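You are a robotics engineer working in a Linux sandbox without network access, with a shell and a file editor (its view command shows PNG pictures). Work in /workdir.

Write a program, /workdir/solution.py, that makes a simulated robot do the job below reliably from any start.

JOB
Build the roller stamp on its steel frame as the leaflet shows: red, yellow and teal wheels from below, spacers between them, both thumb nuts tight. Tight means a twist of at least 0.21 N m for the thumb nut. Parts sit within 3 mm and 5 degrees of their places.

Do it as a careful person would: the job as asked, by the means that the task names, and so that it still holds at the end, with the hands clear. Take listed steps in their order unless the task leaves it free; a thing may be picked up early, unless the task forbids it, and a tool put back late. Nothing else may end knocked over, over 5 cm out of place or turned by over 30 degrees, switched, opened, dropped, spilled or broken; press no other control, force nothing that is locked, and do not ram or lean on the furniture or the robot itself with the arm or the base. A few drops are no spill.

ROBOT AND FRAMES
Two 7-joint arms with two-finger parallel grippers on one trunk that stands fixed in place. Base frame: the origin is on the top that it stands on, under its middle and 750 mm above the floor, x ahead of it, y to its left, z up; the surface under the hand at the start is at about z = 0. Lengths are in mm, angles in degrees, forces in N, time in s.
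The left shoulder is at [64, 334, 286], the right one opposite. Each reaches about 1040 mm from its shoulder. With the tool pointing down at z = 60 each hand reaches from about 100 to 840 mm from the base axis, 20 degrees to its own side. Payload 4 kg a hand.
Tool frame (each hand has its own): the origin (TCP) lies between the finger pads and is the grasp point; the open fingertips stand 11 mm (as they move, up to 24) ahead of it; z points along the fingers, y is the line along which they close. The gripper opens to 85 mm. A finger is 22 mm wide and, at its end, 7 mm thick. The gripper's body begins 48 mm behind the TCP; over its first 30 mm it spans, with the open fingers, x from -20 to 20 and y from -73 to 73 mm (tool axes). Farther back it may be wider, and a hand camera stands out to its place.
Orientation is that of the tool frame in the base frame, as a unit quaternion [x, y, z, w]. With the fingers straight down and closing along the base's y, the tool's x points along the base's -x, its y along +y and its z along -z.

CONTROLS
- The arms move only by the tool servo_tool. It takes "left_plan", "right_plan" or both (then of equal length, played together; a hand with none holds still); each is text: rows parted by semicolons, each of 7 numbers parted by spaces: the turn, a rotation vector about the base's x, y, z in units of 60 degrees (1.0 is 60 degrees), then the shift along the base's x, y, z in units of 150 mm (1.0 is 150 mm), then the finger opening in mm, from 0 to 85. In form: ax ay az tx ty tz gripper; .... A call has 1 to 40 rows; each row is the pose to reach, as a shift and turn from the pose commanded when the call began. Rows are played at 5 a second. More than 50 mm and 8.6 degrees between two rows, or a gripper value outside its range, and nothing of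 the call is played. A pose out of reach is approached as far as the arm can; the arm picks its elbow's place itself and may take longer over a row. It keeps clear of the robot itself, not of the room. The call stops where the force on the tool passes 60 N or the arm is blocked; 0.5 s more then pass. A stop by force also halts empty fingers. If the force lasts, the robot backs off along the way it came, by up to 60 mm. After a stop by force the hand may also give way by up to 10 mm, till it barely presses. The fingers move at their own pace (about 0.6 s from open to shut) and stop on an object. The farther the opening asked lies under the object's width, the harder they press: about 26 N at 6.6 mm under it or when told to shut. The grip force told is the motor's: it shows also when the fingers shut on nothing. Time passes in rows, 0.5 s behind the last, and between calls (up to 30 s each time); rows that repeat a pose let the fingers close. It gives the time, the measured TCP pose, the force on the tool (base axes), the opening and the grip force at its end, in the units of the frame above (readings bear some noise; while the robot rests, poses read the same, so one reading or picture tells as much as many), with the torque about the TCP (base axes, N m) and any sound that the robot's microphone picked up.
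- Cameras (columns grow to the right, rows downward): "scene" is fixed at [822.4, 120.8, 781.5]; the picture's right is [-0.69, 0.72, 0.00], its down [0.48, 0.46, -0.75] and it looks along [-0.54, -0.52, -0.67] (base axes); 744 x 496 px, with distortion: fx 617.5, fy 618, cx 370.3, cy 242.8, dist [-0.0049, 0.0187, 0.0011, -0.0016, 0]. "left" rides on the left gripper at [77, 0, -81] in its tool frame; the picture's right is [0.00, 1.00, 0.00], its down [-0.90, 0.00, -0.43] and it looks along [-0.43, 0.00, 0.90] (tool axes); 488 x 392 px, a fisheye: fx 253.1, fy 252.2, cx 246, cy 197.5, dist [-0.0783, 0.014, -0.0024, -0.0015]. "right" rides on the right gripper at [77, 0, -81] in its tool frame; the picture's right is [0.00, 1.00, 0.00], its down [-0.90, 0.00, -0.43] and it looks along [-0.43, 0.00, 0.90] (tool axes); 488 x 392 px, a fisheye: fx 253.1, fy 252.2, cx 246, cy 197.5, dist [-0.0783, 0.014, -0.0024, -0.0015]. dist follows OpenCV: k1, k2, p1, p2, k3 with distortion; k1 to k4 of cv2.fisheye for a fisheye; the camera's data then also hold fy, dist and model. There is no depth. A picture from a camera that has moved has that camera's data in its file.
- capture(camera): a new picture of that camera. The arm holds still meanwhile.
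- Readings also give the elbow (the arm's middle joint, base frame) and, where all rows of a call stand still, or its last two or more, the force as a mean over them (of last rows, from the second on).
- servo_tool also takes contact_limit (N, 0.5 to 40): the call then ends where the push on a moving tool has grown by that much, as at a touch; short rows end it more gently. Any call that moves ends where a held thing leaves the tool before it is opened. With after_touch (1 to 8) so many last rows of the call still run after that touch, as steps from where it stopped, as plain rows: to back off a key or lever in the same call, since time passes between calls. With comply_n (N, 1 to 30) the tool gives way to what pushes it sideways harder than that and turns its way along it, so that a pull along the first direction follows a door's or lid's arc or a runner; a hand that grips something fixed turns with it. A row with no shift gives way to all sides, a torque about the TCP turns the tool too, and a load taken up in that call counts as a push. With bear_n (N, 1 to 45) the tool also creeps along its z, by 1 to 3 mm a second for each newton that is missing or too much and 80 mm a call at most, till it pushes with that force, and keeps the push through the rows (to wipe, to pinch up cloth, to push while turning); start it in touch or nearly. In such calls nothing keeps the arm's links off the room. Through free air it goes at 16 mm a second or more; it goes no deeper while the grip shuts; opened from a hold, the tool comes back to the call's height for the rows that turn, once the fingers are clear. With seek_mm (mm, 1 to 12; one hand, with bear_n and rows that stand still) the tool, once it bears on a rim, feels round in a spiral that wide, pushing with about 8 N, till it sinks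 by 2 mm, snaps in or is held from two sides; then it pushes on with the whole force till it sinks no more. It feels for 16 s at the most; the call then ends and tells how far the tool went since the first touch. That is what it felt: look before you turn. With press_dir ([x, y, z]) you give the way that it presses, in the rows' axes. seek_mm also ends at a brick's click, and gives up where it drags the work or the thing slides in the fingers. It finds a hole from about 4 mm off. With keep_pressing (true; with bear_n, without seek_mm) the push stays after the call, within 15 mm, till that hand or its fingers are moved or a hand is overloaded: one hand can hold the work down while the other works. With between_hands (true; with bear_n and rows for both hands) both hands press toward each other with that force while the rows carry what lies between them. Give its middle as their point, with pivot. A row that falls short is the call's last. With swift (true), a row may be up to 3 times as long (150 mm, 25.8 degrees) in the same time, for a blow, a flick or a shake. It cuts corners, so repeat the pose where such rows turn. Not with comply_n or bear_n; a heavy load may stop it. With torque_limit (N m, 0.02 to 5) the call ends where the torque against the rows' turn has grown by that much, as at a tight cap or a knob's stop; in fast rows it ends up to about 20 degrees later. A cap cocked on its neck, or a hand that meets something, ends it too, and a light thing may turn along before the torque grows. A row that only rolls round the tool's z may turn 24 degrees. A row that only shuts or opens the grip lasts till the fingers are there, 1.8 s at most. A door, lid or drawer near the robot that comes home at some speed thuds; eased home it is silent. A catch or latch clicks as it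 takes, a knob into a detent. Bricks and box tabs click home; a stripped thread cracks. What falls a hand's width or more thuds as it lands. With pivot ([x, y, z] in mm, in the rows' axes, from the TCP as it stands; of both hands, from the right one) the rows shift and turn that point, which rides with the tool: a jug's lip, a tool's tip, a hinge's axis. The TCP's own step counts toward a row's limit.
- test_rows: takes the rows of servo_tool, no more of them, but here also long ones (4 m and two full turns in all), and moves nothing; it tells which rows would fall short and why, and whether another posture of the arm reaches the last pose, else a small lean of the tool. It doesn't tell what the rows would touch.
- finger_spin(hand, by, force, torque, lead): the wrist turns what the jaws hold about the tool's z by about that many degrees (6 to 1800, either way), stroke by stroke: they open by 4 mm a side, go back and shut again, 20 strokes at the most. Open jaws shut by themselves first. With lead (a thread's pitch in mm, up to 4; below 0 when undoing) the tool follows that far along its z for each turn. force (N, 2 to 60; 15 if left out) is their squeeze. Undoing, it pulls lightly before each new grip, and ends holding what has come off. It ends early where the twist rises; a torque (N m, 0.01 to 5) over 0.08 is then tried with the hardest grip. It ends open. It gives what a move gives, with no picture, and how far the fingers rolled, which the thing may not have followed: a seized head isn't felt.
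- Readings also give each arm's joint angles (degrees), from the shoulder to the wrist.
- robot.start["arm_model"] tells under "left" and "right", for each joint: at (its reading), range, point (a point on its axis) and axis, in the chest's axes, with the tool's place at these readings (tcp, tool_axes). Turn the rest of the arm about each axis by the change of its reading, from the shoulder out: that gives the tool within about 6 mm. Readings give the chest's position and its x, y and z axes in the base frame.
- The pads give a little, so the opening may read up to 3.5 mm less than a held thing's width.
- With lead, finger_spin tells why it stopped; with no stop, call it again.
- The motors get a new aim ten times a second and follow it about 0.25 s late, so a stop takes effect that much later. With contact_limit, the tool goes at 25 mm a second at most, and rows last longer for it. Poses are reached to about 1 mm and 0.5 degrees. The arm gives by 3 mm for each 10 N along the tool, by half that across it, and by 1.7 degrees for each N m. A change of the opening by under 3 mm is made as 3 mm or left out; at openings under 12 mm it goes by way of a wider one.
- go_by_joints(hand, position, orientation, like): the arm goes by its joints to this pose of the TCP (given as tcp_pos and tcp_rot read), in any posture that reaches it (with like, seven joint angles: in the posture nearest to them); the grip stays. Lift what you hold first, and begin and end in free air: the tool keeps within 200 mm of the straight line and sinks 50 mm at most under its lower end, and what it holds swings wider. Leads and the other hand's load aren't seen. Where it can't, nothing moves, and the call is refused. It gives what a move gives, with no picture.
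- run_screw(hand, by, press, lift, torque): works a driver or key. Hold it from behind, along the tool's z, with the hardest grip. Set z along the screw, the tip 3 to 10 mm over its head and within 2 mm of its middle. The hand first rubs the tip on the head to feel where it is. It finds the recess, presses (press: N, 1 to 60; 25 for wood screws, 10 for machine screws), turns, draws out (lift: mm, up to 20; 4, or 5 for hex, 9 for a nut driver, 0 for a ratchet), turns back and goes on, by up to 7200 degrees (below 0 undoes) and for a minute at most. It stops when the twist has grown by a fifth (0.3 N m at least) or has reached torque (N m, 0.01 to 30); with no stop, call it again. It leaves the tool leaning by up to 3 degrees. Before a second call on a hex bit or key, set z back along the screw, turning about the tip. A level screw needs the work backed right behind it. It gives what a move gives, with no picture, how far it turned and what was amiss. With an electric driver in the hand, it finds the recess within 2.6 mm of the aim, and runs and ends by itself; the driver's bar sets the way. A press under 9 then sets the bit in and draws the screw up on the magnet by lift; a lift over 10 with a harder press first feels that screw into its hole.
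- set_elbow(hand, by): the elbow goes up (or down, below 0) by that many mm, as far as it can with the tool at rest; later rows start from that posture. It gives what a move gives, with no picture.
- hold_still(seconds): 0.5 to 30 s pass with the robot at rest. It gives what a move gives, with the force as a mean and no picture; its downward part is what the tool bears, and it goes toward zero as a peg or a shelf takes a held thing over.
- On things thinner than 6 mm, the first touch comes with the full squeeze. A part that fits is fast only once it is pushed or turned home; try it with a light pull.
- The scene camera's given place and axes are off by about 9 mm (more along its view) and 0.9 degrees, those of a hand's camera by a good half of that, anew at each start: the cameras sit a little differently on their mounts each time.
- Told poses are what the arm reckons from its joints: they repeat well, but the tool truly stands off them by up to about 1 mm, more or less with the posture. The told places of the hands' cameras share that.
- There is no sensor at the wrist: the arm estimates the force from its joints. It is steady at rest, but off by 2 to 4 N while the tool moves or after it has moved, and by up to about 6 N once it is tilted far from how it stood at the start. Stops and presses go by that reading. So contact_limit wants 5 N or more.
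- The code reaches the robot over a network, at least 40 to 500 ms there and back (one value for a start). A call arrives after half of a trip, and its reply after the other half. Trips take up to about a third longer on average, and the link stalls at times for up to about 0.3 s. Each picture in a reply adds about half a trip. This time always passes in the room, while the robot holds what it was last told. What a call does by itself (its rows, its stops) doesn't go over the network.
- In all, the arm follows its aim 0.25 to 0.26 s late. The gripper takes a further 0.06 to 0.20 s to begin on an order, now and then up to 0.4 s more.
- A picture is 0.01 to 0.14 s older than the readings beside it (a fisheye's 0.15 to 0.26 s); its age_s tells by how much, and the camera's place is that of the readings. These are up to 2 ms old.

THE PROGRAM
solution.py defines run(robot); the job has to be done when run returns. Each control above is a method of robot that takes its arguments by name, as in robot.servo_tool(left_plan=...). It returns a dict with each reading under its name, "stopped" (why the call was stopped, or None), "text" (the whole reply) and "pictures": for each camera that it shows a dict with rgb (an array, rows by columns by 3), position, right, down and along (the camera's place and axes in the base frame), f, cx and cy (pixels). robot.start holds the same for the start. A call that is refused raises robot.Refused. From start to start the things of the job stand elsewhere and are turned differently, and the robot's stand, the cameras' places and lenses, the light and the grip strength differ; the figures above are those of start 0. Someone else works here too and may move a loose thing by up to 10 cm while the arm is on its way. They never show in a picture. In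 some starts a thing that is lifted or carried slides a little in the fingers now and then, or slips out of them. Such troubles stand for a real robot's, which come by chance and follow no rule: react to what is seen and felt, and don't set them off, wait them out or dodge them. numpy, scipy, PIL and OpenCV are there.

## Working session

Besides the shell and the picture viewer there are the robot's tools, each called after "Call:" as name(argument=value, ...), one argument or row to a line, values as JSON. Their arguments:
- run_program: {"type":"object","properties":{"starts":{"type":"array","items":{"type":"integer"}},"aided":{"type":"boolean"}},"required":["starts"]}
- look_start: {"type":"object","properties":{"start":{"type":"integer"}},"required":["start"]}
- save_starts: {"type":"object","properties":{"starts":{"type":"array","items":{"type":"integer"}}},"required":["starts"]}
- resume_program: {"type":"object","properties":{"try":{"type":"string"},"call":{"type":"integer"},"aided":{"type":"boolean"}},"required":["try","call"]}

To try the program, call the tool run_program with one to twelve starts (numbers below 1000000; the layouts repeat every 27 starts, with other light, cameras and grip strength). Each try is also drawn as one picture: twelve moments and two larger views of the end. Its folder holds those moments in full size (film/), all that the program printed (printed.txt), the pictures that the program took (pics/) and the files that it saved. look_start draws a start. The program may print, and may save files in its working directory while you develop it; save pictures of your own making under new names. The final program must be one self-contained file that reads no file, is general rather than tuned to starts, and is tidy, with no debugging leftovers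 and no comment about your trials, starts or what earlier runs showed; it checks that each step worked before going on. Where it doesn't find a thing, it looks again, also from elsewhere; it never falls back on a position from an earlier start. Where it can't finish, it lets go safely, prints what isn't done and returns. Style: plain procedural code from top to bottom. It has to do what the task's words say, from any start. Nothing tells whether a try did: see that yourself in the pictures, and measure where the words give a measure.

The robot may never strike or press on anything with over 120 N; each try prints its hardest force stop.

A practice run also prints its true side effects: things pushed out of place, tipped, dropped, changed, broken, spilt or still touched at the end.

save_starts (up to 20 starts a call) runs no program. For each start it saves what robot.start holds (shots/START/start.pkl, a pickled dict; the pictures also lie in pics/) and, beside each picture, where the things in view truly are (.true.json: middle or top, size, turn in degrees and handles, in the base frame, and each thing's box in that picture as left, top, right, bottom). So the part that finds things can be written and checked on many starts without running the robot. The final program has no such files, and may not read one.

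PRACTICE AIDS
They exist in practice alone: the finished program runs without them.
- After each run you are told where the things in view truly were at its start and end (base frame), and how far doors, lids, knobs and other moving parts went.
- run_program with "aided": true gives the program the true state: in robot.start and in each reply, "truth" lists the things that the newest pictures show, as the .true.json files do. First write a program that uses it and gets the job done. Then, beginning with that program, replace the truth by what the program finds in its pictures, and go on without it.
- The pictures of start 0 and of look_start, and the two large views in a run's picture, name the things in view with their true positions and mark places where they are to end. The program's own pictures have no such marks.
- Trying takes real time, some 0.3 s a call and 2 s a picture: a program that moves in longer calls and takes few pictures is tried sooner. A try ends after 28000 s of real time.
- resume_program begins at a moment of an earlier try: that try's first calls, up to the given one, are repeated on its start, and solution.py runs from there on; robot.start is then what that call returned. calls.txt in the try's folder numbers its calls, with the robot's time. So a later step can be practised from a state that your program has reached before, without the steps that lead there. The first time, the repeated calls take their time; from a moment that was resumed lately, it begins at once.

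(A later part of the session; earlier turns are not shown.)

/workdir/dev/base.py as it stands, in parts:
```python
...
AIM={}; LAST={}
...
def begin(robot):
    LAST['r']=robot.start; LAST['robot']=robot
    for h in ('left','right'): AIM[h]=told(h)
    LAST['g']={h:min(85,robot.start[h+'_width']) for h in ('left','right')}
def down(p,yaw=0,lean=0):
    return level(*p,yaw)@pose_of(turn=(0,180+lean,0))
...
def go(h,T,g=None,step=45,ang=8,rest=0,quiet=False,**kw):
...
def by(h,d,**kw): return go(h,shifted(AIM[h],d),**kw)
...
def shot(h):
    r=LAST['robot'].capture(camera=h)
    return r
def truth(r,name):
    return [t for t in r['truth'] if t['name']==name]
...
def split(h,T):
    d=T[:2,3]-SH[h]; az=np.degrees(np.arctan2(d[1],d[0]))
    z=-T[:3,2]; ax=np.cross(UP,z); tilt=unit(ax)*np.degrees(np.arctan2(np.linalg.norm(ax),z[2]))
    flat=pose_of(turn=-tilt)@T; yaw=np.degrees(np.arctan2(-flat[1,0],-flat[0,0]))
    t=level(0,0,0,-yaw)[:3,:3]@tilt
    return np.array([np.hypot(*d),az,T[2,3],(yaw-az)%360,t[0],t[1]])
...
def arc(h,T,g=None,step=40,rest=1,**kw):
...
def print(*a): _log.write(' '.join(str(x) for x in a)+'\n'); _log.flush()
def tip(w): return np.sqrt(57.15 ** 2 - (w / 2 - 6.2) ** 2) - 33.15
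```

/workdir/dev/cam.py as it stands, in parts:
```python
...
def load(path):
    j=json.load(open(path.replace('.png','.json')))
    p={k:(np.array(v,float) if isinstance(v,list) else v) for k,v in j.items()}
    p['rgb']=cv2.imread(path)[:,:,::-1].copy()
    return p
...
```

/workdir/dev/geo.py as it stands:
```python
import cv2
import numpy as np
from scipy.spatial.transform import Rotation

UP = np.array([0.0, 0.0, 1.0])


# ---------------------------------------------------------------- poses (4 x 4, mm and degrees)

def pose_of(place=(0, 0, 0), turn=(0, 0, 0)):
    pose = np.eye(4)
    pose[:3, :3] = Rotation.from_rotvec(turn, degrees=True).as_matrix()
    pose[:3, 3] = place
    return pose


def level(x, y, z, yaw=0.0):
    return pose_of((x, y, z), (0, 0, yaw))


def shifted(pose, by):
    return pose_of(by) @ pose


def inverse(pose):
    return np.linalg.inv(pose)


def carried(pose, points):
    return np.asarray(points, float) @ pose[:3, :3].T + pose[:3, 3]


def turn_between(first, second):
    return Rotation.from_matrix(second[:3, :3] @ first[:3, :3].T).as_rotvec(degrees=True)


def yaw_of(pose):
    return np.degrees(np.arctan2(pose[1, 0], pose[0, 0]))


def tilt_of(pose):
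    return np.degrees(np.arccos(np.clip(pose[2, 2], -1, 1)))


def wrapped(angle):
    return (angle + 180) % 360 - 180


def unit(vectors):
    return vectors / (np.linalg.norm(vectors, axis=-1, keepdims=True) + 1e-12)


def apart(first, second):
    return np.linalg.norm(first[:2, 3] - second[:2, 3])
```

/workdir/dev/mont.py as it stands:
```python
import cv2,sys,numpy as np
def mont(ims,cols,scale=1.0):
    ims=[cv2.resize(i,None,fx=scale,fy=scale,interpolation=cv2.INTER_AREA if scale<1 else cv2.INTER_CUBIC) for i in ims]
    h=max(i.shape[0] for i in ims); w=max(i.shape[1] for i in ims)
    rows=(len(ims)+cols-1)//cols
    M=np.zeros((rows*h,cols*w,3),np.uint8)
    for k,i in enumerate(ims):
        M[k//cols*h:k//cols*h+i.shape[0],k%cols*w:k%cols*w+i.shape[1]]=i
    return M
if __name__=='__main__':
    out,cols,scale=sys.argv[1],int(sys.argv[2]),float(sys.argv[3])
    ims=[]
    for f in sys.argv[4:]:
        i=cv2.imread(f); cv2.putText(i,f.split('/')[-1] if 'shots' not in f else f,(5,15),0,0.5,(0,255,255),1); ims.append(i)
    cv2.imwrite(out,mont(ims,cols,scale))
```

```bash
cd /workdir; cat runs/007_start9/log.txt | cut -c1-330 | tail -40; ls runs/007_start9 runs/007_start9/film; cat start0/pics/000_left.json
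```

```text
===== yellow pattern wheel
arc right t 185.4 pos [133.9, -632.1, 120.0] err [-0.4  0.3  0. ] [0.08 0.08 0.  ] F [0.4, 0.0, 2.5] M [-0.17, 0.21, -0.25] w 72.4 0.0 q [-64, 18, 15, 127, -8, 36, -5] None
arc right t 186.9 pos [133.8, -632.2, 54.8] err [-0.5   0.2  -0.66] [0.16 0.16 0.16] F [-2.4, 0.4, 3.4] M [-0.05, -0.42, -0.07] w 72.4 0.0 q [-68, 28, 11, 131, -13, 22, 0] None
[{'name': 'yellow pattern wheel', 'centre': [134.0, -632.0, 14.0], 'size': [52.0, 52.0, 12.0], 'yaw': 37.0, 'tilt': 0, 'foot_top_z': [8.0, 20.0]}]
go right t 189.3 pos [134.0, -631.8, 29.7] err [-0.3   0.6  -0.26] [0.08 0.08 0.16] F [-2.3, 0.8, 2.6] M [-0.13, -0.16, -0.2] w 72.4 0.1 q [-70, 32, 8, 132, -15, 17, 2] None
go right t 191.3 pos [134.1, -632.0, 30.1] err [-0.2   0.4   0.14] [0.08 0.08 0.16] F [-1.9, 0.6, 2.9] M [-0.14, -0.16, -0.21] w 51.6 36.7 q [-70, 32, 8, 132, -15, 17, 2] None
arc right t 193.5 pos [133.7, -632.2, 115.5] err [-0.6   0.2   0.54] [0.08 0.08 0.16] F [-1.1, -1.0, 1.4] M [0.08, 0.0, -0.25] w 51.6 36.9 q [-65, 19, 14, 128, -8, 35, -5] None
arc right t 196.6 pos [330.4, -399.0, 115.1] err [-0.19  0.6   0.14] [-0.3  -0.12  0.33] F [-2.3, -0.9, 2.8] M [0.06, -0.33, -0.22] w 51.6 36.5 q [-16, 16, -3, 133, 2, 32, -32] None
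go right t 200.4 pos [329.9, -399.7, 91.8] err [-0.69 -0.1  -0.16] [-0.3  -0.12  0.33] F [-1.7, 0.5, 1.4] M [-0.19, -0.31, -0.06] w 51.6 36.9 q [-16, 19, -2, 134, 2, 26, -32] None
go right t 203.5 pos [330.5, -399.9, 48.2] err [-0.09 -0.3   3.24] [-0.3  -0.12  0.33] F [-2.0, -1.8, 4.7] M [0.42, -0.26, -0.27] w 51.6 36.8 q [-15, 27, -1, 137, 2, 16, -33] stopped in row 10 (right hand): the force on the tool changed by as much as was asked; the commanded pose now lies on the row's line, as far along as the t
      | stopped in row 10 (right hand): the force on the tool changed by as much as was asked; the commanded pose now lies on the row's line, as far along as the tool got
go right t 205.0 pos [330.4, -399.9, 48.2] err [-0.1  0.   0. ] [0. 0. 0.] F [-2.0, -1.7, 3.7] M [0.42, -0.24, -0.24] w 62.4 0.0 q [-15, 27, -1, 137, 3, 16, -33] None
arc right t 206.8 pos [330.7, -399.2, 129.7] err [ 0.11  0.4  -0.3 ] [-0.02  0.26 -0.18] F [-2.5, -0.2, 3.2] M [-0.09, -0.18, -0.15] w 62.4 0.1 q [-16, 14, -2, 131, 1, 36, -32] None
[{'name': 'yellow pattern wheel', 'centre': [330.0, -400.0, 32.0], 'size': [52.0, 52.0, 12.0], 'yaw': 82.0, 'tilt': 0, 'foot_top_z': [26.0, 38.0]}]
===== spacer
arc right t 210.2 pos [313.7, -661.2, 119.8] err [-0.1  0.3 -0.2] [ 0.16 -0.    0.  ] F [-2.5, 0.2, 2.5] M [0.1, -0.2, -0.13] w 44.4 0.1 q [-43, 29, 14, 108, -10, 45, -28] None
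arc right t 211.7 pos [313.4, -661.1, 55.5] err [-0.4  0.4 -0.2] [0.24 0.08 0.  ] F [-1.0, -0.8, 5.6] M [0.06, -0.09, -0.18] w 44.4 0.1 q [-46, 36, 10, 111, -11, 34, -27] None
[{'name': 'spacer', 'centre': [330.0, -399.0, 22.0], 'size': [24.0, 24.0, 9.0], 'yaw': -68.0, 'tilt': 0, 'foot_top_z': [17.0, 26.0]}, {'name': 'spacer', 'centre': [313.0, -661.0, 13.0], 'size': [24.0, 24.0, 9.0], 'yaw': -113.0, 'tilt': 0, 'foot_top_z': [8.0, 17.0]}]
go right t 214.0 pos [314.0, -661.2, 33.3] err [0.2 0.3 0.1] [0.24 0.08 0.  ] F [-2.4, -1.9, 3.0] M [0.06, -0.35, -0.16] w 44.4 0.1 q [-46, 38, 10, 112, -12, 31, -26] None
go right t 216.0 pos [314.0, -661.1, 33.4] err [0.2 0.4 0.2] [0.08 0.08 0.  ] F [-2.6, -2.0, 3.0] M [0.07, -0.4, -0.14] w 22.0 36.9 q [-46, 38, 10, 112, -12, 31, -26] None
arc right t 218.2 pos [314.2, -661.3, 118.5] err [0.4 0.2 0.3] [ 0.16 -0.    0.  ] F [-1.2, -1.9, 1.3] M [0.05, -0.09, -0.06] w 22.0 37.0 q [-44, 29, 13, 108, -9, 44, -29] None
arc right t 221.1 pos [330.3, -398.9, 118.0] err [-0.29  0.7  -0.2 ] [ 0.19  0.17 -0.18] F [-1.4, 0.7, 3.1] M [-0.19, -0.3, -0.1] w 22.0 36.6 q [-15, 15, 0, 132, 0, 33, -31] None
go right t 224.9 pos [330.4, -399.4, 95.1] err [-0.19  0.2  -0.1 ] [ 0.13  0.32 -0.28] F [-0.8, -0.9, 4.5] M [-0.05, 0.05, -0.06] w 22.0 37.0 q [-15, 19, 0, 134, 0, 28, -30] None
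go right t 227.4 pos [330.7, -398.8, 63.4] err [0.11 0.8  3.2 ] [ 0.09  0.21 -0.28] F [-1.6, -0.4, 2.8] M [-0.04, -0.21, -0.08] w 22.0 37.3 q [-15, 24, 0, 136, 0, 20, -30] stopped in row 7 (right hand): the force on the tool changed by as much as was asked; the commanded pose now lies on the row's line, as far along as the tool 
      | stopped in row 7 (right hand): the force on the tool changed by as much as was asked; the commanded pose now lies on the row's line, as far along as the tool got
go right t 228.7 pos [330.7, -398.8, 63.3] err [ 0.   0.  -0.1] [0. 0. 0.] F [-1.4, 0.0, 1.8] M [-0.05, -0.22, -0.08] w 34.4 0.2 q [-15, 24, 0, 136, 0, 20, -30] None
arc right t 230.2 pos [330.3, -400.0, 130.2] err [-0.29 -0.4   0.2 ] [ 0.11 -0.04  0.18] F [-0.4, 2.0, 3.1] M [-0.35, -0.04, -0.22] w 34.4 0.0 q [-15, 13, 0, 131, 0, 36, -30] None
[{'name': 'spacer', 'centre': [330.0, -399.0, 21.0], 'size': [24.0, 24.0, 9.0], 'yaw': -68.0, 'tilt': 0, 'foot_top_z': [17.0, 26.0]}, {'name': 'spacer', 'centre': [330.0, -399.0, 42.0], 'size': [24.0, 24.0, 9.0], 'yaw': -68.0, 'tilt': 0, 'foot_top_z': [38.0, 47.0]}]
===== teal pattern wheel
arc right t 233.6 pos [214.4, -667.5, 120.2] err [-0.9 -0.3  0.2] [-0.   -0.16  0.4 ] F [-1.3, -1.4, 2.7] M [0.22, -0.17, -0.15] w 72.4 0.1 q [-53, 24, 17, 117, -11, 40, -13] None
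arc right t 235.1 pos [215.4, -667.2, 55.1] err [ 0.1   0.   -0.36] [-0.   -0.16 -0.08] F [-0.7, -1.6, 3.5] M [0.24, -0.19, -0.19] w 72.4 0.1 q [-56, 32, 14, 120, -16, 29, -9] None
[{'name': 'teal pattern wheel', 'centre': [273.0, -687.0, 14.0], 'size': [52.0, 52.0, 12.0], 'yaw': -14.0, 'tilt': 0, 'foot_top_z': [8.0, 20.0]}]
go right t 237.9 pos [215.7, -668.1, 35.0] err [ 0.4  -0.9   5.04] [-0.24 -0.73  0.16] F [-1.1, -1.3, 4.1] M [0.11, -0.21, -0.05] w 72.4 0.7 q [-57, 35, 12, 121, -17, 25, -7] stopped in row 1 (right hand): the force on the tool changed by as much as was asked; the commanded pose now lies on the row's line, as far along as the to
      | stopped in row 1 (right hand): the force on the tool changed by as much as was asked; the commanded pose now lies on the row's line, as far along as the tool got
go right t 239.6 pos [213.6, -670.5, 43.6] err [-2.1 -2.4  8.6] [-0.57  0.57 -0.33] F [-6.3, -0.1, 23.1] M [-0.02, -0.07, -0.21] w 0.0 29.3 q [-56, 34, 13, 121, -16, 26, -8] None
arc right t 241.6 pos [214.4, -666.3, 114.3] err [-0.9   0.9  -0.66] [ 0.24  0.73 -0.16] F [-1.4, 0.2, 2.0] M [-0.06, -0.21, 0.01] w 0.0 29.9 q [-51, 25, 19, 117, -11, 40, -13] None
arc right t 244.7 pos [330.5, -398.9, 114.1] err [-0.09  0.7  -0.86] [-0.2   0.7  -0.03] F [-1.3, -2.1, 3.0] M [0.23, -0.23, -0.33] w 0.0 29.3 q [-10, 16, 4, 132, -2, 33, -29] None
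go right t 248.0 pos [330.7, -399.4, 101.5] err [0.11 0.2  9.54] [-0.1   0.66 -0.18] F [-0.6, -2.3, 2.8] M [0.19, 0.11, -0.19] w 0.0 29.5 q [-11, 18, 4, 133, -2, 30, -29] stopped in row 9 (right hand): the force on the tool changed by as much as was asked; the commanded pose now lies on the row's line, as far along as the tool g
      | stopped in row 9 (right hand): the force on the tool changed by as much as was asked; the commanded pose now lies on the row's line, as far along as the tool got
MISSED
runs/007_start9:
calls.txt
film
film.png
log.txt
pics
printed.txt
solution.py

runs/007_start9/film:
00_0s.png
01_18s.png
02_38s.png
03_54s.png
04_77s.png
05_96s.png
06_112s.png
07_132s.png
08_157s.png
09_185s.png
10_218s.png
11_248s.png
{"position": [381.2, -48.5, 444.9], "right": [0.0016, 1.0, -0.0004], "down": [0.9031, -0.0012, 0.4293], "along": [0.4293, -0.001, -0.9031], "f": 253.1, "cx": 246.0, "cy": 197.5, "fy": 252.2, "dist": [-0.0783, 0.014, -0.0024, -0.0015], "model": "fisheye", "age_s": 0.206}
```

```bash
cd /workdir; python3 - <<'E'
import json
seen=set()
for c in ('left','right','scene'):
    for t in json.load(open(f'shots/9/pics/000_{c}.true.json')) if isinstance(json.load(open(f'shots/9/pics/000_{c}.true.json')),list) else json.load(open(f'shots/9/pics/000_{c}.true.json'))['things']:
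        k=(t['name'],tuple(t.get('centre',[])))
        if k not in seen: seen.add(k); print({a:b for a,b in t.items() if a!='box'})
E
grep -n "handle\|plate\|nut" runs/004_start9/log.txt | head -20 | cut -c1-400; tail -30 runs/007_start9/printed.txt | cut -c1-250
```

```text
{'name': 'roller frame', 'centre': [179.0, -354.0, 39.0], 'size': [144.0, 48.0, 78.0], 'yaw': 107.0, 'tilt': 0, 'foot_top_z': [0.0, 78.0]}
{'name': 'red pattern wheel', 'centre': [255.0, -575.0, 14.0], 'size': [52.0, 52.0, 12.0], 'yaw': -38.0, 'tilt': 0, 'foot_top_z': [8.0, 20.0]}
{'name': 'yellow pattern wheel', 'centre': [134.0, -632.0, 14.0], 'size': [52.0, 52.0, 12.0], 'yaw': 37.0, 'tilt': 0, 'foot_top_z': [8.0, 20.0]}
{'name': 'teal pattern wheel', 'centre': [215.0, -667.0, 14.0], 'size': [52.0, 52.0, 12.0], 'yaw': -13.0, 'tilt': 0, 'foot_top_z': [8.0, 20.0]}
{'name': 'spacer', 'centre': [289.0, -718.0, 13.0], 'size': [24.0, 24.0, 9.0], 'yaw': -113.0, 'tilt': 0, 'foot_top_z': [8.0, 17.0]}
{'name': 'spacer', 'centre': [313.0, -661.0, 13.0], 'size': [24.0, 24.0, 9.0], 'yaw': -113.0, 'tilt': 0, 'foot_top_z': [8.0, 17.0]}
{'name': 'ink roller', 'centre': [340.0, -598.0, 35.0], 'size': [28.0, 28.0, 53.0], 'yaw': -113.0, 'tilt': 0, 'foot_top_z': [8.0, 61.0]}
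{'name': 'roller handle', 'centre': [261.0, -155.0, 35.0], 'size': [142.0, 28.0, 55.0], 'yaw': -87.0, 'tilt': 0, 'foot_top_z': [8.0, 63.0]}
{'name': 'cheek plate', 'centre': [182.0, -88.0, 20.0], 'size': [144.0, 48.0, 6.0], 'yaw': 79.0, 'tilt': 0, 'foot_top_z': [17.0, 23.0]}
{'name': 'thumb nut', 'centre': [339.0, -160.0, 15.0], 'size': [30.0, 30.0, 14.0], 'yaw': -101.0, 'tilt': 0, 'foot_top_z': [8.0, 22.0]}
{'name': 'thumb nut', 'centre': [368.0, -94.0, 15.0], 'size': [30.0, 30.0, 14.0], 'yaw': -19.0, 'tilt': 0, 'foot_top_z': [8.0, 22.0]}
{'name': 'leaflet', 'centre': [-68.0, -624.0, 133.0], 'size': [420.0, 193.0, 265.0], 'yaw': 88.0, 'tilt': 0, 'foot_top_z': [0.0, 265.0]}
{'name': 'wheel board', 'centre': [235.0, -621.0, 4.0], 'size': [210.0, 270.0, 8.0], 'yaw': 67.0, 'tilt': 0, 'foot_top_z': [0.0, 8.0]}
{'name': 'blue pattern wheel', 'centre': [174.0, -540.0, 14.0], 'size': [52.0, 52.0, 12.0], 'yaw': -13.0, 'tilt': 0, 'foot_top_z': [8.0, 20.0]}
{'name': 'handle board', 'centre': [260.0, -103.0, 9.0], 'size': [210.0, 270.0, 17.0], 'yaw': 79.0, 'tilt': 0, 'foot_top_z': [0.0, 17.0]}grep: runs/004_start9/log.txt: No such file or directory
```

```bash
cd /workdir; cat > solution.py <<'E'
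exec(open('/workdir/dev/base.py').read())
def run(robot):
    robot.start=robot.hold_still(seconds=0.5)
    begin(robot)
    h='right'
    F=level(330.4,-345.6,0,90.2)
    A=carried(F,[-54,0,0]); P=carried(F,[-13.5,0,0]); S=carried(F,[58,0,0])
    seat=47
    by(h,(0,0,40))
    for name,xy,w,H in (('teal pattern wheel',(273,-687),52,12),('ink roller',(340,-598),28,53)):
        print('=====',name)
        grip=1.5 if H<20 else 33
        if H>20: A=P; seat=5
        arc(h,down((*xy,120),90),g=w+20)
        arc(h,down((*xy,8+H+tip(w)+15),90)); t=truth(shot(h),name); print(t)
        if np.hypot(*(np.array(t[0]['centre'][:2])-xy))>3:
            xy=t[0]['centre'][:2]; by(h,(0,0,30)); arc(h,down((*xy,8+H+tip(w)+15),90)); t=truth(shot(h),name); print(t)
        go(h,down((*xy,8+grip+tip(w)),90),contact_limit=8); 
        by(h,(0,0,0),g=0); shot(h)
        top=78 if H<20 else 66
        z0=top+grip+tip(w)
        yaw=135 if H<20 else 180
        arc(h,down((*xy,78+grip+tip(w)+15),90))
        arc(h,down((A[0],A[1],78+grip+tip(w)+15),yaw),rest=2); shot(h)
        go(h,down((A[0],A[1],z0+5),yaw),rest=2); shot(h)
        r=go(h,down((A[0],A[1],z0-8),yaw),contact_limit=5,step=2)
        if r['stopped']: print('MISSED'); return
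        r=go(h,down((A[0],A[1],max(seat+grip+tip(w)-3,33)),yaw),contact_limit=6,step=5)
        by(h,(0,0,0),g=w+10); arc(h,down((A[0],A[1],130),yaw)); print(truth(shot(h),name))
        seat+=H
    arc(h,down((300,-650,200),90),g=85)
    h='left'
    B=level(259,-116.1,0,-87)
    G=carried(B,[12,0,0])
    arc(h,down((G[0],G[1],160),93),g=50); print(truth(shot(h),'roller handle'))
    arc(h,down((G[0],G[1],105),93),g=50); print(truth(shot(h),'roller handle'))
E
```

```text
(no output)
```

Call:
resume_program(
  try="007_start9",
  call=162,
  aided=true,
)

```text
start 9: the program ran to its end; ended at 296 s after 39 calls; force stops 0; side effects: none; picture: runs/008_start9/film.png
truly, at the start (base frame, mm): roller frame middle [179.0, -354.0, 39.0], turned 107.0 degrees; red pattern wheel middle [255.0, -575.0, 14.0], turned -38.0 degrees; yellow pattern wheel middle [134.0, -632.0, 14.0], turned 37.0 degrees; teal pattern wheel middle [215.0, -667.0, 14.0], turned -13.0 degrees; spacer middle [289.0, -718.0, 13.0], turned -113.0 degrees; spacer middle [313.0, -661.0, 13.0], turned -113.0 degrees; ink roller middle [340.0, -598.0, 35.0], turned -113.0 degrees; roller handle middle [261.0, -155.0, 35.0], turned -87.0 degrees; cheek plate middle [182.0, -88.0, 20.0], turned 79.0 degrees; thumb nut middle [339.0, -160.0, 15.0], turned -101.0 degrees; thumb nut middle [368.0, -94.0, 15.0], turned -19.0 degrees; leaflet middle [-68.0, -624.0, 133.0], turned 88.0 degrees; wheel board middle [235.0, -621.0, 4.0], turned 67.0 degrees; blue pattern wheel middle [174.0, -540.0, 14.0], turned -13.0 degrees; handle board middle [260.0, -103.0, 9.0], turned 79.0 degrees
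truly, at the end (base frame, mm): roller frame middle [330.0, -345.0, 39.0], turned 90.0 degrees; red pattern wheel middle [331.0, -399.0, 11.0], turned 3.0 degrees; yellow pattern wheel middle [330.0, -400.0, 32.0], turned 82.0 degrees; teal pattern wheel middle [330.0, -400.0, 53.0], turned 31.0 degrees; ink roller middle [331.0, -359.0, 32.0], turned -23.0 degrees; roller handle middle [261.0, -155.0, 35.0], turned -87.0 degrees; cheek plate middle [182.0, -88.0, 20.0], turned 79.0 degrees; thumb nut middle [339.0, -160.0, 15.0], turned -101.0 degrees; thumb nut middle [368.0, -94.0, 15.0], turned -19.0 degrees; handle board middle [260.0, -103.0, 9.0], turned 79.0 degrees; wheel board middle [235.0, -621.0, 4.0], turned 67.0 degrees; blue pattern wheel middle [174.0, -540.0, 14.0], turned -13.0 degrees; napkin middle [159.0, 188.0, 20.0], its own corners [[187.0, 268.0, 0.0], [286.0, 162.0, 0.0], [122.0, 57.0, 0.0], [19.0, 144.0, 0.0]], 36% lying open; leaflet middle [-68.0, -624.0, 133.0], turned 88.0 degrees; leaflet middle [-179.0, -135.0, 133.0], turned 90.0 degrees
```

```bash
cd /workdir; dev/lg runs/008_start9/log.txt 200; ls runs/008_start9/pics | tail -30 | grep png; tail -5 runs/008_start9/calls.txt
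```

```text
go right t 238.1 pos [215.4, -667.8, 95.9]  F [-1.1, -0.4, 2.2] M [0.1, -0.02, -0.34] w 72.4 0.1 
===== teal pattern wheel
arc right t 239.6 pos [272.8, -687.2, 119.5]  F [-3.3, -0.1, 1.1] M [0.02, -0.52, -0.16] w 72.4 0.0 
arc right t 241.1 pos [273.0, -687.7, 55.3]  F [-1.7, 0.1, 0.8] M [-0.23, -0.21, -0.17] w 72.4 0.1 
[{'name': 'teal pattern wheel', 'centre': [273.0, -687.0, 14.0], 'yaw': -14.0, 'tilt': 0, 'foot_top_z': [8.0, 20.0]}]
go right t 243.5 pos [272.8, -687.5, 29.4]  F [-1.0, -1.8, 2.2] M [0.14, -0.25, -0.04] w 72.4 0.1 
go right t 245.5 pos [272.9, -687.4, 29.7]  F [-0.8, -1.8, 2.4] M [0.14, -0.2, -0.01] w 50.4 36.3 
arc right t 247.7 pos [272.7, -687.1, 114.9]  F [-1.2, -1.0, 2.0] M [0.13, -0.06, -0.18] w 50.4 36.7 
arc right t 250.8 pos [330.6, -399.5, 114.5]  F [-0.6, -0.3, 2.7] M [-0.12, -0.17, -0.22] w 50.4 36.6 
go right t 252.8 pos [330.4, -399.9, 105.1]  F [-1.5, -0.8, 2.3] M [0.08, -0.19, -0.12] w 50.4 36.7 
go right t 255.7 pos [330.5, -399.8, 91.9]  F [-1.7, -1.3, 2.3] M [0.01, -0.05, -0.17] w 50.4 36.5 
go right t 258.0 pos [331.0, -400.2, 68.3]  F [-0.7, 0.5, 4.1] M [-0.18, -0.15, -0.22] w 50.4 36.6 stopped in row 6 touch
go right t 259.3 pos [331.0, -400.2, 68.3]  F [-0.9, 0.2, 3.1] M [-0.19, -0.15, -0.22] w 62.4 0.0 
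arc right t 260.8 pos [329.7, -398.9, 130.6]  F [-1.3, -0.3, 1.9] M [0.2, -0.14, -0.21] w 62.4 0.1 
[{'name': 'teal pattern wheel', 'centre': [331.0, -400.0, 53.0], 'yaw': 31.0, 'tilt': 0, 'foot_top_z': [47.0, 59.0]}]
===== ink roller
arc right t 263.8 pos [339.4, -598.1, 120.0]  F [-0.9, -0.1, 2.6] M [-0.02, 0.07, -0.17] w 48.4 0.1 
arc right t 265.1 pos [339.1, -597.7, 99.0]  F [-2.4, -1.4, 2.8] M [0.19, -0.35, -0.09] w 48.4 0.1 
[{'name': 'ink roller', 'centre': [340.0, -598.0, 35.0], 'yaw': -113.0, 'tilt': 0, 'foot_top_z': [8.0, 61.0]}]
go right t 267.9 pos [339.5, -597.6, 64.2]  F [-3.9, 0.0, 2.9] M [-0.04, -0.45, -0.12] w 48.4 0.2 
go right t 269.9 pos [339.7, -597.6, 64.6]  F [-4.0, -0.1, 2.9] M [-0.03, -0.46, -0.13] w 26.0 36.7 
arc right t 272.1 pos [338.9, -598.1, 149.4]  F [-0.6, 0.5, 2.8] M [-0.14, -0.15, -0.21] w 26.0 36.7 
arc right t 275.8 pos [329.7, -358.6, 148.9]  F [-1.9, -1.0, 2.0] M [0.07, -0.18, -0.32] w 26.0 37.0 
go right t 277.9 pos [329.5, -358.9, 127.3]  F [-2.2, -0.7, 2.6] M [-0.05, -0.11, -0.11] w 26.0 36.6 
go right t 280.7 pos [330.2, -358.9, 114.7]  F [-0.8, 0.3, 1.6] M [-0.1, -0.1, -0.21] w 26.0 36.5 
go right t 283.4 pos [330.2, -358.6, 81.3]  F [-1.7, -0.2, 0.9] M [0.01, -0.18, -0.16] w 26.0 36.4 stopped in row 9 touch
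go right t 284.7 pos [330.3, -358.6, 81.4]  F [-1.6, 0.0, 0.2] M [-0.04, -0.21, -0.12] w 38.0 0.1 
arc right t 286.1 pos [329.7, -359.5, 130.1]  F [-1.7, -1.0, 1.8] M [0.21, -0.24, -0.09] w 38.0 0.1 
[{'name': 'ink roller', 'centre': [331.0, -359.0, 32.0], 'yaw': -23.0, 'tilt': 0, 'foot_top_z': [5.0, 58.0]}]
arc right t 290.4 pos [299.4, -650.2, 199.6]  F [-3.4, -1.0, 2.9] M [0.09, -0.42, -0.27] w 85.2 0.0 
arc left t 293.7 pos [259.2, -128.3, 159.7]  F [0.7, -0.8, 1.0] M [0.01, 0.18, -0.01] w 50.4 0.1 
[{'name': 'roller handle', 'centre': [261.0, -155.0, 35.0], 'yaw': -87.0, 'tilt': 0, 'foot_top_z': [8.0, 63.0]}]
arc left t 295.7 pos [259.9, -128.3, 104.9]  F [-0.2, -0.5, 1.4] M [-0.06, 0.11, 0.0] w 50.4 0.0 
[{'name': 'roller handle', 'centre': [261.0, -155.0, 35.0], 'yaw': -87.0, 'tilt': 0, 'foot_top_z': [8.0, 63.0]}]
195_right.png
200_right.png
204_right.png
207_right.png
209_right.png
215_right.png
218_right.png
221_right.png
225_right.png
227_right.png
232_right.png
236_left.png
238_left.png
197 290.4 s servo_tool
198 293.7 s servo_tool
199 294.0 s capture
200 295.7 s servo_tool
201 296.1 s capture
```

```bash
cd /workdir; p=runs/008_start9/pics; python3 dev/mont.py dev/m1.png 3 1.3 $p/218_right.png $p/221_right.png $p/225_right.png $p/232_right.png $p/236_left.png $p/238_left.png
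cat > solution.py <<'E'
exec(open('/workdir/dev/base.py').read())
def run(robot):
    robot.start=robot.hold_still(seconds=0.5)
    begin(robot)
    F=level(330.4,-345.6,0,90.2)
    A=carried(F,[-54,0,0]); P=carried(F,[-13.5,0,0]); S=carried(F,[58,0,0])
    h='left'
    B=level(259,-116.1,0,-87)
    G=carried(B,[12,0,0])
    grip=34
    go(h,down((G[0],G[1],8+grip+tip(28)),93),g=50,contact_limit=8)
    by(h,(0,0,0),g=0); shot(h)
    z0=78+grip+tip(28)
    arc(h,down((G[0],G[1],z0+20),93)); print(truth(shot(h),'roller handle'))
    Q=carried(F,[42+12,0,0])
    print(split(h,AIM[h]),split(h,down((Q[0],Q[1],z0+20),270.2)))
    arc(h,down((Q[0],Q[1],z0+20),270.2),rest=2); print(truth(shot(h),'roller handle'))
    go(h,down((Q[0],Q[1],z0+4),270.2),rest=2); print(truth(shot(h),'roller handle'))
    r=go(h,down((Q[0],Q[1],z0-8),270.2),contact_limit=5,step=2); print(truth(shot(h),'roller handle'))
    if r['stopped']: print('MISSED'); return
    r=go(h,down((Q[0],Q[1],5+grip+tip(28)-3),270.2),contact_limit=7,step=5); print(truth(shot(h),'roller handle'))
    by(h,(0,0,0),g=44); arc(h,down((Q[0],Q[1],140),270.2)); print(truth(shot(h),'roller handle'))
    arc(h,down((182,-88,140),79),g=70); print(truth(shot(h),'cheek plate'))
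    arc(h,down((182,-88,60),79),g=70); print(truth(shot(h),'cheek plate'))
E
```

```text
(no output)
```

Call:
resume_program(
  try="008_start9",
  call=201,
  aided=true,
)

```text
start 9: the program ran to its end; ended at 335 s after 23 calls; force stops 0; side effects: none; picture: runs/009_start9/film.png
truly, at the start (base frame, mm): roller frame middle [179.0, -354.0, 39.0], turned 107.0 degrees; red pattern wheel middle [255.0, -575.0, 14.0], turned -38.0 degrees; yellow pattern wheel middle [134.0, -632.0, 14.0], turned 37.0 degrees; teal pattern wheel middle [215.0, -667.0, 14.0], turned -13.0 degrees; spacer middle [289.0, -718.0, 13.0], turned -113.0 degrees; spacer middle [313.0, -661.0, 13.0], turned -113.0 degrees; ink roller middle [340.0, -598.0, 35.0], turned -113.0 degrees; roller handle middle [261.0, -155.0, 35.0], turned -87.0 degrees; cheek plate middle [182.0, -88.0, 20.0], turned 79.0 degrees; thumb nut middle [339.0, -160.0, 15.0], turned -101.0 degrees; thumb nut middle [368.0, -94.0, 15.0], turned -19.0 degrees; leaflet middle [-68.0, -624.0, 133.0], turned 88.0 degrees; wheel board middle [235.0, -621.0, 4.0], turned 67.0 degrees; blue pattern wheel middle [174.0, -540.0, 14.0], turned -13.0 degrees; handle board middle [260.0, -103.0, 9.0], turned 79.0 degrees
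truly, at the end (base frame, mm): roller frame middle [330.0, -345.0, 39.0], turned 90.0 degrees; red pattern wheel middle [331.0, -399.0, 11.0], turned 3.0 degrees; yellow pattern wheel middle [330.0, -400.0, 32.0], turned 82.0 degrees; teal pattern wheel middle [330.0, -400.0, 53.0], turned 31.0 degrees; ink roller middle [331.0, -359.0, 32.0], turned -23.0 degrees; roller handle middle [330.0, -264.0, 32.0], turned 90.0 degrees; cheek plate middle [182.0, -88.0, 20.0], turned 79.0 degrees; thumb nut middle [339.0, -160.0, 15.0], turned -101.0 degrees; thumb nut middle [368.0, -94.0, 15.0], turned -19.0 degrees; handle board middle [260.0, -103.0, 9.0], turned 79.0 degrees; wheel board middle [235.0, -621.0, 4.0], turned 67.0 degrees; blue pattern wheel middle [174.0, -540.0, 14.0], turned -13.0 degrees; napkin middle [159.0, 188.0, 20.0], its own corners [[187.0, 268.0, 0.0], [286.0, 162.0, 0.0], [122.0, 57.0, 0.0], [19.0, 144.0, 0.0]], 36% lying open; leaflet middle [-179.0, -135.0, 133.0], turned 90.0 degrees; leaflet middle [-68.0, -624.0, 133.0], turned 88.0 degrees
```

View /workdir/dev/m1.png

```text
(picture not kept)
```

```bash
cd /workdir; dev/lg runs/009_start9/log.txt 200; ls runs/009_start9/pics | tail -30 | grep png; tail -3 runs/009_start9/calls.txt
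```

```text
go left t 300.1 pos [258.5, -127.8, 64.9]  F [-1.5, -2.9, 2.9] M [0.37, -0.13, 0.13] w 50.4 0.0 
go left t 301.6 pos [259.0, -127.7, 65.2]  F [-2.1, -2.9, 3.6] M [0.36, -0.19, 0.1] w 28.1 36.4 
arc left t 303.8 pos [259.8, -127.9, 155.9]  F [0.3, -2.9, -2.4] M [0.44, -0.05, -0.08] w 28.1 36.7 
[{'name': 'roller handle', 'centre': [261.0, -156.0, 125.0], 'yaw': -87.0, 'tilt': 0, 'foot_top_z': [98.0, 153.0]}]
[ 4.99691799e+02 -6.64529304e+01  1.55465214e+02  1.59452930e+02
  8.59170029e-35 -8.59193837e-19] [ 6.77791433e+02 -6.65052723e+01  1.55465214e+02  3.36705272e+02
 -1.25844059e-37 -8.59193837e-19]
arc left t 311.4 pos [329.4, -291.3, 155.1]  F [0.9, -0.2, -0.7] M [0.04, 0.19, -0.13] w 28.1 37.0 
[{'name': 'roller handle', 'centre': [330.0, -264.0, 125.0], 'yaw': 90.0, 'tilt': 0, 'foot_top_z': [98.0, 152.0]}]
go left t 313.5 pos [329.9, -291.4, 139.7]  F [-0.1, -2.6, -0.7] M [0.32, 0.23, 0.09] w 28.1 36.7 
[{'name': 'roller handle', 'centre': [330.0, -264.0, 110.0], 'yaw': 90.0, 'tilt': 0, 'foot_top_z': [82.0, 137.0]}]
go left t 316.1 pos [329.3, -291.7, 127.4]  F [0.6, -2.3, 0.7] M [0.27, 0.1, 0.16] w 28.1 37.2 
[{'name': 'roller handle', 'centre': [330.0, -264.0, 98.0], 'yaw': 90.0, 'tilt': 0, 'foot_top_z': [70.0, 125.0]}]
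go left t 320.8 pos [330.1, -291.7, 62.4]  F [1.2, 0.9, 1.3] M [-0.05, 0.26, 0.12] w 28.1 36.9 stopped in row 14 touch
[{'name': 'roller handle', 'centre': [330.0, -264.0, 32.0], 'yaw': 90.0, 'tilt': 0, 'foot_top_z': [5.0, 60.0]}]
go left t 322.9 pos [330.1, -291.6, 62.3]  F [1.0, 1.3, 1.0] M [-0.09, 0.26, 0.12] w 44.4 0.1 
arc left t 324.3 pos [330.4, -290.8, 140.2]  F [-0.2, -0.9, 0.1] M [0.05, 0.14, -0.27] w 44.4 0.0 
[{'name': 'roller handle', 'centre': [330.0, -264.0, 32.0], 'yaw': 90.0, 'tilt': 0, 'foot_top_z': [5.0, 60.0]}]
arc left t 332.0 pos [181.9, -88.4, 140.1]  F [-0.4, -1.5, 0.4] M [0.28, -0.1, -0.1] w 70.4 0.1 
[{'name': 'cheek plate', 'centre': [182.0, -88.0, 20.0], 'yaw': 79.0, 'tilt': 0, 'foot_top_z': [17.0, 23.0]}]
arc left t 334.1 pos [181.5, -87.8, 59.2]  F [0.6, -1.8, 0.0] M [0.16, 0.11, -0.2] w 70.4 0.0 
[{'name': 'cheek plate', 'centre': [182.0, -88.0, 20.0], 'yaw': 79.0, 'tilt': 0, 'foot_top_z': [17.0, 23.0]}]
240_left.png
244_left.png
246_left.png
250_left.png
252_left.png
254_left.png
256_left.png
259_left.png
263_left.png
265_left.png
222 332.4 s capture
223 334.1 s servo_tool
224 334.4 s capture
```

```bash
cd /workdir; cat > solution.py <<'E'
exec(open('/workdir/dev/base.py').read())
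def run(robot):
    robot.start=robot.hold_still(seconds=0.5)
    begin(robot)
    F=level(330.4,-345.6,0,90.2)
    A=carried(F,[-54,0,0]); P=carried(F,[-13.5,0,0]); S=carried(F,[58,0,0])
    h='left'
    B=level(182,-88,0,79); u=20
    G=carried(B,[u,0,0])
    grip=-3
    go(h,down((G[0],G[1],60),79),g=70,rest=1); shot(h)
    go(h,down((G[0],G[1],17+grip+tip(48)),79),g=70,contact_limit=8)
    by(h,(0,0,0),g=0); shot(h)
    z0=78+grip+tip(48)
    arc(h,down((G[0],G[1],z0+20),79)); print(truth(shot(h),'cheek plate'))
    Q=carried(F,[u,0,0])
    arc(h,down((Q[0],Q[1],z0+20),90.2),rest=2); print(truth(shot(h),'cheek plate'))
    go(h,down((Q[0],Q[1],z0+4),90.2),rest=2); print(truth(shot(h),'cheek plate'))
    r=go(h,down((Q[0],Q[1],z0-8),90.2),contact_limit=5,step=2); print(truth(shot(h),'cheek plate'))
    if r['stopped']: print('MISSED'); return
    r=go(h,down((Q[0],Q[1],59+grip+tip(48)-3),90.2),contact_limit=7,step=3); print(truth(shot(h),'cheek plate'))
    by(h,(0,0,0),g=64); arc(h,down((Q[0],Q[1],140),90.2)); print(truth(shot(h),'cheek plate'))
    arc(h,down((450,0,200),90),g=70)
    h='right'
    arc(h,down((339,-160,140),180),g=50); print(truth(shot(h),'thumb nut'))
    arc(h,down((339,-160,60),180),g=50); print(truth(shot(h),'thumb nut'))
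E
```

```text
(no output)
```

Call:
resume_program(
  try="009_start9",
  call=224,
  aided=true,
)

```text
start 9: the program ran to its end; ended at 369 s after 24 calls; force stops 0; side effects: none; picture: runs/010_start9/film.png
truly, at the start (base frame, mm): roller frame middle [179.0, -354.0, 39.0], turned 107.0 degrees; red pattern wheel middle [255.0, -575.0, 14.0], turned -38.0 degrees; yellow pattern wheel middle [134.0, -632.0, 14.0], turned 37.0 degrees; teal pattern wheel middle [215.0, -667.0, 14.0], turned -13.0 degrees; spacer middle [289.0, -718.0, 13.0], turned -113.0 degrees; spacer middle [313.0, -661.0, 13.0], turned -113.0 degrees; ink roller middle [340.0, -598.0, 35.0], turned -113.0 degrees; roller handle middle [261.0, -155.0, 35.0], turned -87.0 degrees; cheek plate middle [182.0, -88.0, 20.0], turned 79.0 degrees; thumb nut middle [339.0, -160.0, 15.0], turned -101.0 degrees; thumb nut middle [368.0, -94.0, 15.0], turned -19.0 degrees; leaflet middle [-68.0, -624.0, 133.0], turned 88.0 degrees; wheel board middle [235.0, -621.0, 4.0], turned 67.0 degrees; blue pattern wheel middle [174.0, -540.0, 14.0], turned -13.0 degrees; handle board middle [260.0, -103.0, 9.0], turned 79.0 degrees
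truly, at the end (base frame, mm): roller frame middle [330.0, -345.0, 39.0], turned 90.0 degrees; red pattern wheel middle [331.0, -399.0, 11.0], turned 3.0 degrees; yellow pattern wheel middle [330.0, -400.0, 32.0], turned 82.0 degrees; teal pattern wheel middle [330.0, -400.0, 53.0], turned 31.0 degrees; spacer middle [330.0, -399.0, 21.0], turned -68.0 degrees; spacer middle [330.0, -399.0, 42.0], turned -68.0 degrees; ink roller middle [331.0, -359.0, 32.0], turned -23.0 degrees; roller handle middle [331.0, -264.0, 32.0], turned 90.0 degrees; cheek plate middle [330.0, -346.0, 62.0], turned 90.0 degrees; thumb nut middle [339.0, -160.0, 15.0], turned -101.0 degrees; thumb nut middle [368.0, -94.0, 15.0], turned -19.0 degrees; handle board middle [260.0, -103.0, 9.0], turned 79.0 degrees; napkin middle [159.0, 188.0, 20.0], its own corners [[187.0, 268.0, 0.0], [286.0, 162.0, 0.0], [122.0, 57.0, 0.0], [19.0, 144.0, 0.0]], 36% lying open; blue pattern wheel middle [174.0, -540.0, 14.0], turned -13.0 degrees
```

```bash
cd /workdir; dev/lg runs/010_start9/log.txt 250; ls runs/010_start9/pics | tail -36 | grep png; tail -3 runs/010_start9/calls.txt
```

```text
go left t 337.3 pos [185.9, -68.7, 60.6]  F [1.4, -1.8, 0.5] M [0.07, 0.2, -0.05] w 70.4 0.0 
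go left t 339.7 pos [185.3, -68.7, 35.3]  F [0.5, -1.8, 1.2] M [0.22, 0.11, 0.04] w 70.4 0.0 
go left t 341.7 pos [185.4, -68.8, 35.7]  F [0.6, -1.8, 1.2] M [0.22, 0.12, 0.04] w 48.0 36.4 
arc left t 343.9 pos [186.5, -68.6, 117.1]  F [0.0, -1.1, -1.5] M [0.09, 0.0, -0.17] w 48.0 36.5 
[{'name': 'cheek plate', 'centre': [183.0, -88.0, 101.0], 'yaw': 79.0, 'tilt': 0, 'foot_top_z': [98.0, 105.0]}]
arc left t 347.6 pos [330.4, -325.6, 116.1]  F [-0.4, -0.9, 0.5] M [0.08, 0.05, -0.05] w 48.0 37.1 
[{'name': 'cheek plate', 'centre': [331.0, -345.0, 101.0], 'yaw': 90.0, 'tilt': 0, 'foot_top_z': [98.0, 104.0]}]
go left t 349.7 pos [330.6, -325.8, 100.2]  F [0.4, -0.6, -2.1] M [0.06, 0.15, -0.06] w 48.0 36.4 
[{'name': 'cheek plate', 'centre': [331.0, -345.0, 85.0], 'yaw': 90.0, 'tilt': 0, 'foot_top_z': [82.0, 88.0]}]
go left t 352.3 pos [330.4, -326.2, 87.8]  F [-2.3, -1.5, -1.2] M [0.25, -0.06, 0.08] w 48.0 36.3 
[{'name': 'cheek plate', 'centre': [331.0, -346.0, 73.0], 'yaw': 90.0, 'tilt': 0, 'foot_top_z': [70.0, 76.0]}]
go left t 354.8 pos [330.2, -326.3, 83.5]  F [-0.2, -2.0, -1.0] M [0.25, 0.11, 0.01] w 48.0 36.6 stopped in row 5 touch
[{'name': 'cheek plate', 'centre': [331.0, -346.0, 68.0], 'yaw': 90.0, 'tilt': 1, 'foot_top_z': [64.0, 72.0]}]
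go left t 356.8 pos [330.3, -326.3, 83.5]  F [0.1, -1.9, -0.1] M [0.22, 0.11, 0.01] w 64.0 0.0 
arc left t 358.3 pos [330.6, -324.6, 140.6]  F [0.7, -2.0, -1.1] M [0.14, 0.07, -0.05] w 64.0 0.0 
[{'name': 'cheek plate', 'centre': [330.0, -346.0, 62.0], 'yaw': 90.0, 'tilt': 1, 'foot_top_z': [59.0, 66.0]}]
arc left t 362.0 pos [450.0, 0.6, 200.6]  F [0.3, -2.9, -0.7] M [0.32, 0.05, -0.07] w 70.0 0.0 
arc right t 366.1 pos [338.6, -159.9, 139.7]  F [-1.8, -0.4, 2.7] M [-0.03, -0.33, -0.14] w 50.4 0.0 
[{'name': 'thumb nut', 'centre': [339.0, -160.0, 15.0], 'yaw': -101.0, 'tilt': 0, 'foot_top_z': [8.0, 22.0]}, {'name': 'thumb nut', 'centre': [368.0, -94.0, 15.0], 'yaw': -19.0, 'tilt': 0, 'foot_top_z': [8.0, 22.0]}]
arc right t 368.1 pos [338.4, -160.0, 60.0]  F [-2.1, 0.2, 1.6] M [-0.14, -0.24, -0.17] w 50.4 0.0 
[{'name': 'thumb nut', 'centre': [339.0, -160.0, 15.0], 'yaw': -101.0, 'tilt': 0, 'foot_top_z': [8.0, 22.0]}, {'name': 'thumb nut', 'centre': [368.0, -94.0, 15.0], 'yaw': -19.0, 'tilt': 0, 'foot_top_z': [8.0, 22.0]}]
267_left.png
270_left.png
273_left.png
275_left.png
278_left.png
280_left.png
282_left.png
284_left.png
287_left.png
291_right.png
293_right.png
246 366.5 s capture
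247 368.1 s servo_tool
248 368.5 s capture
```

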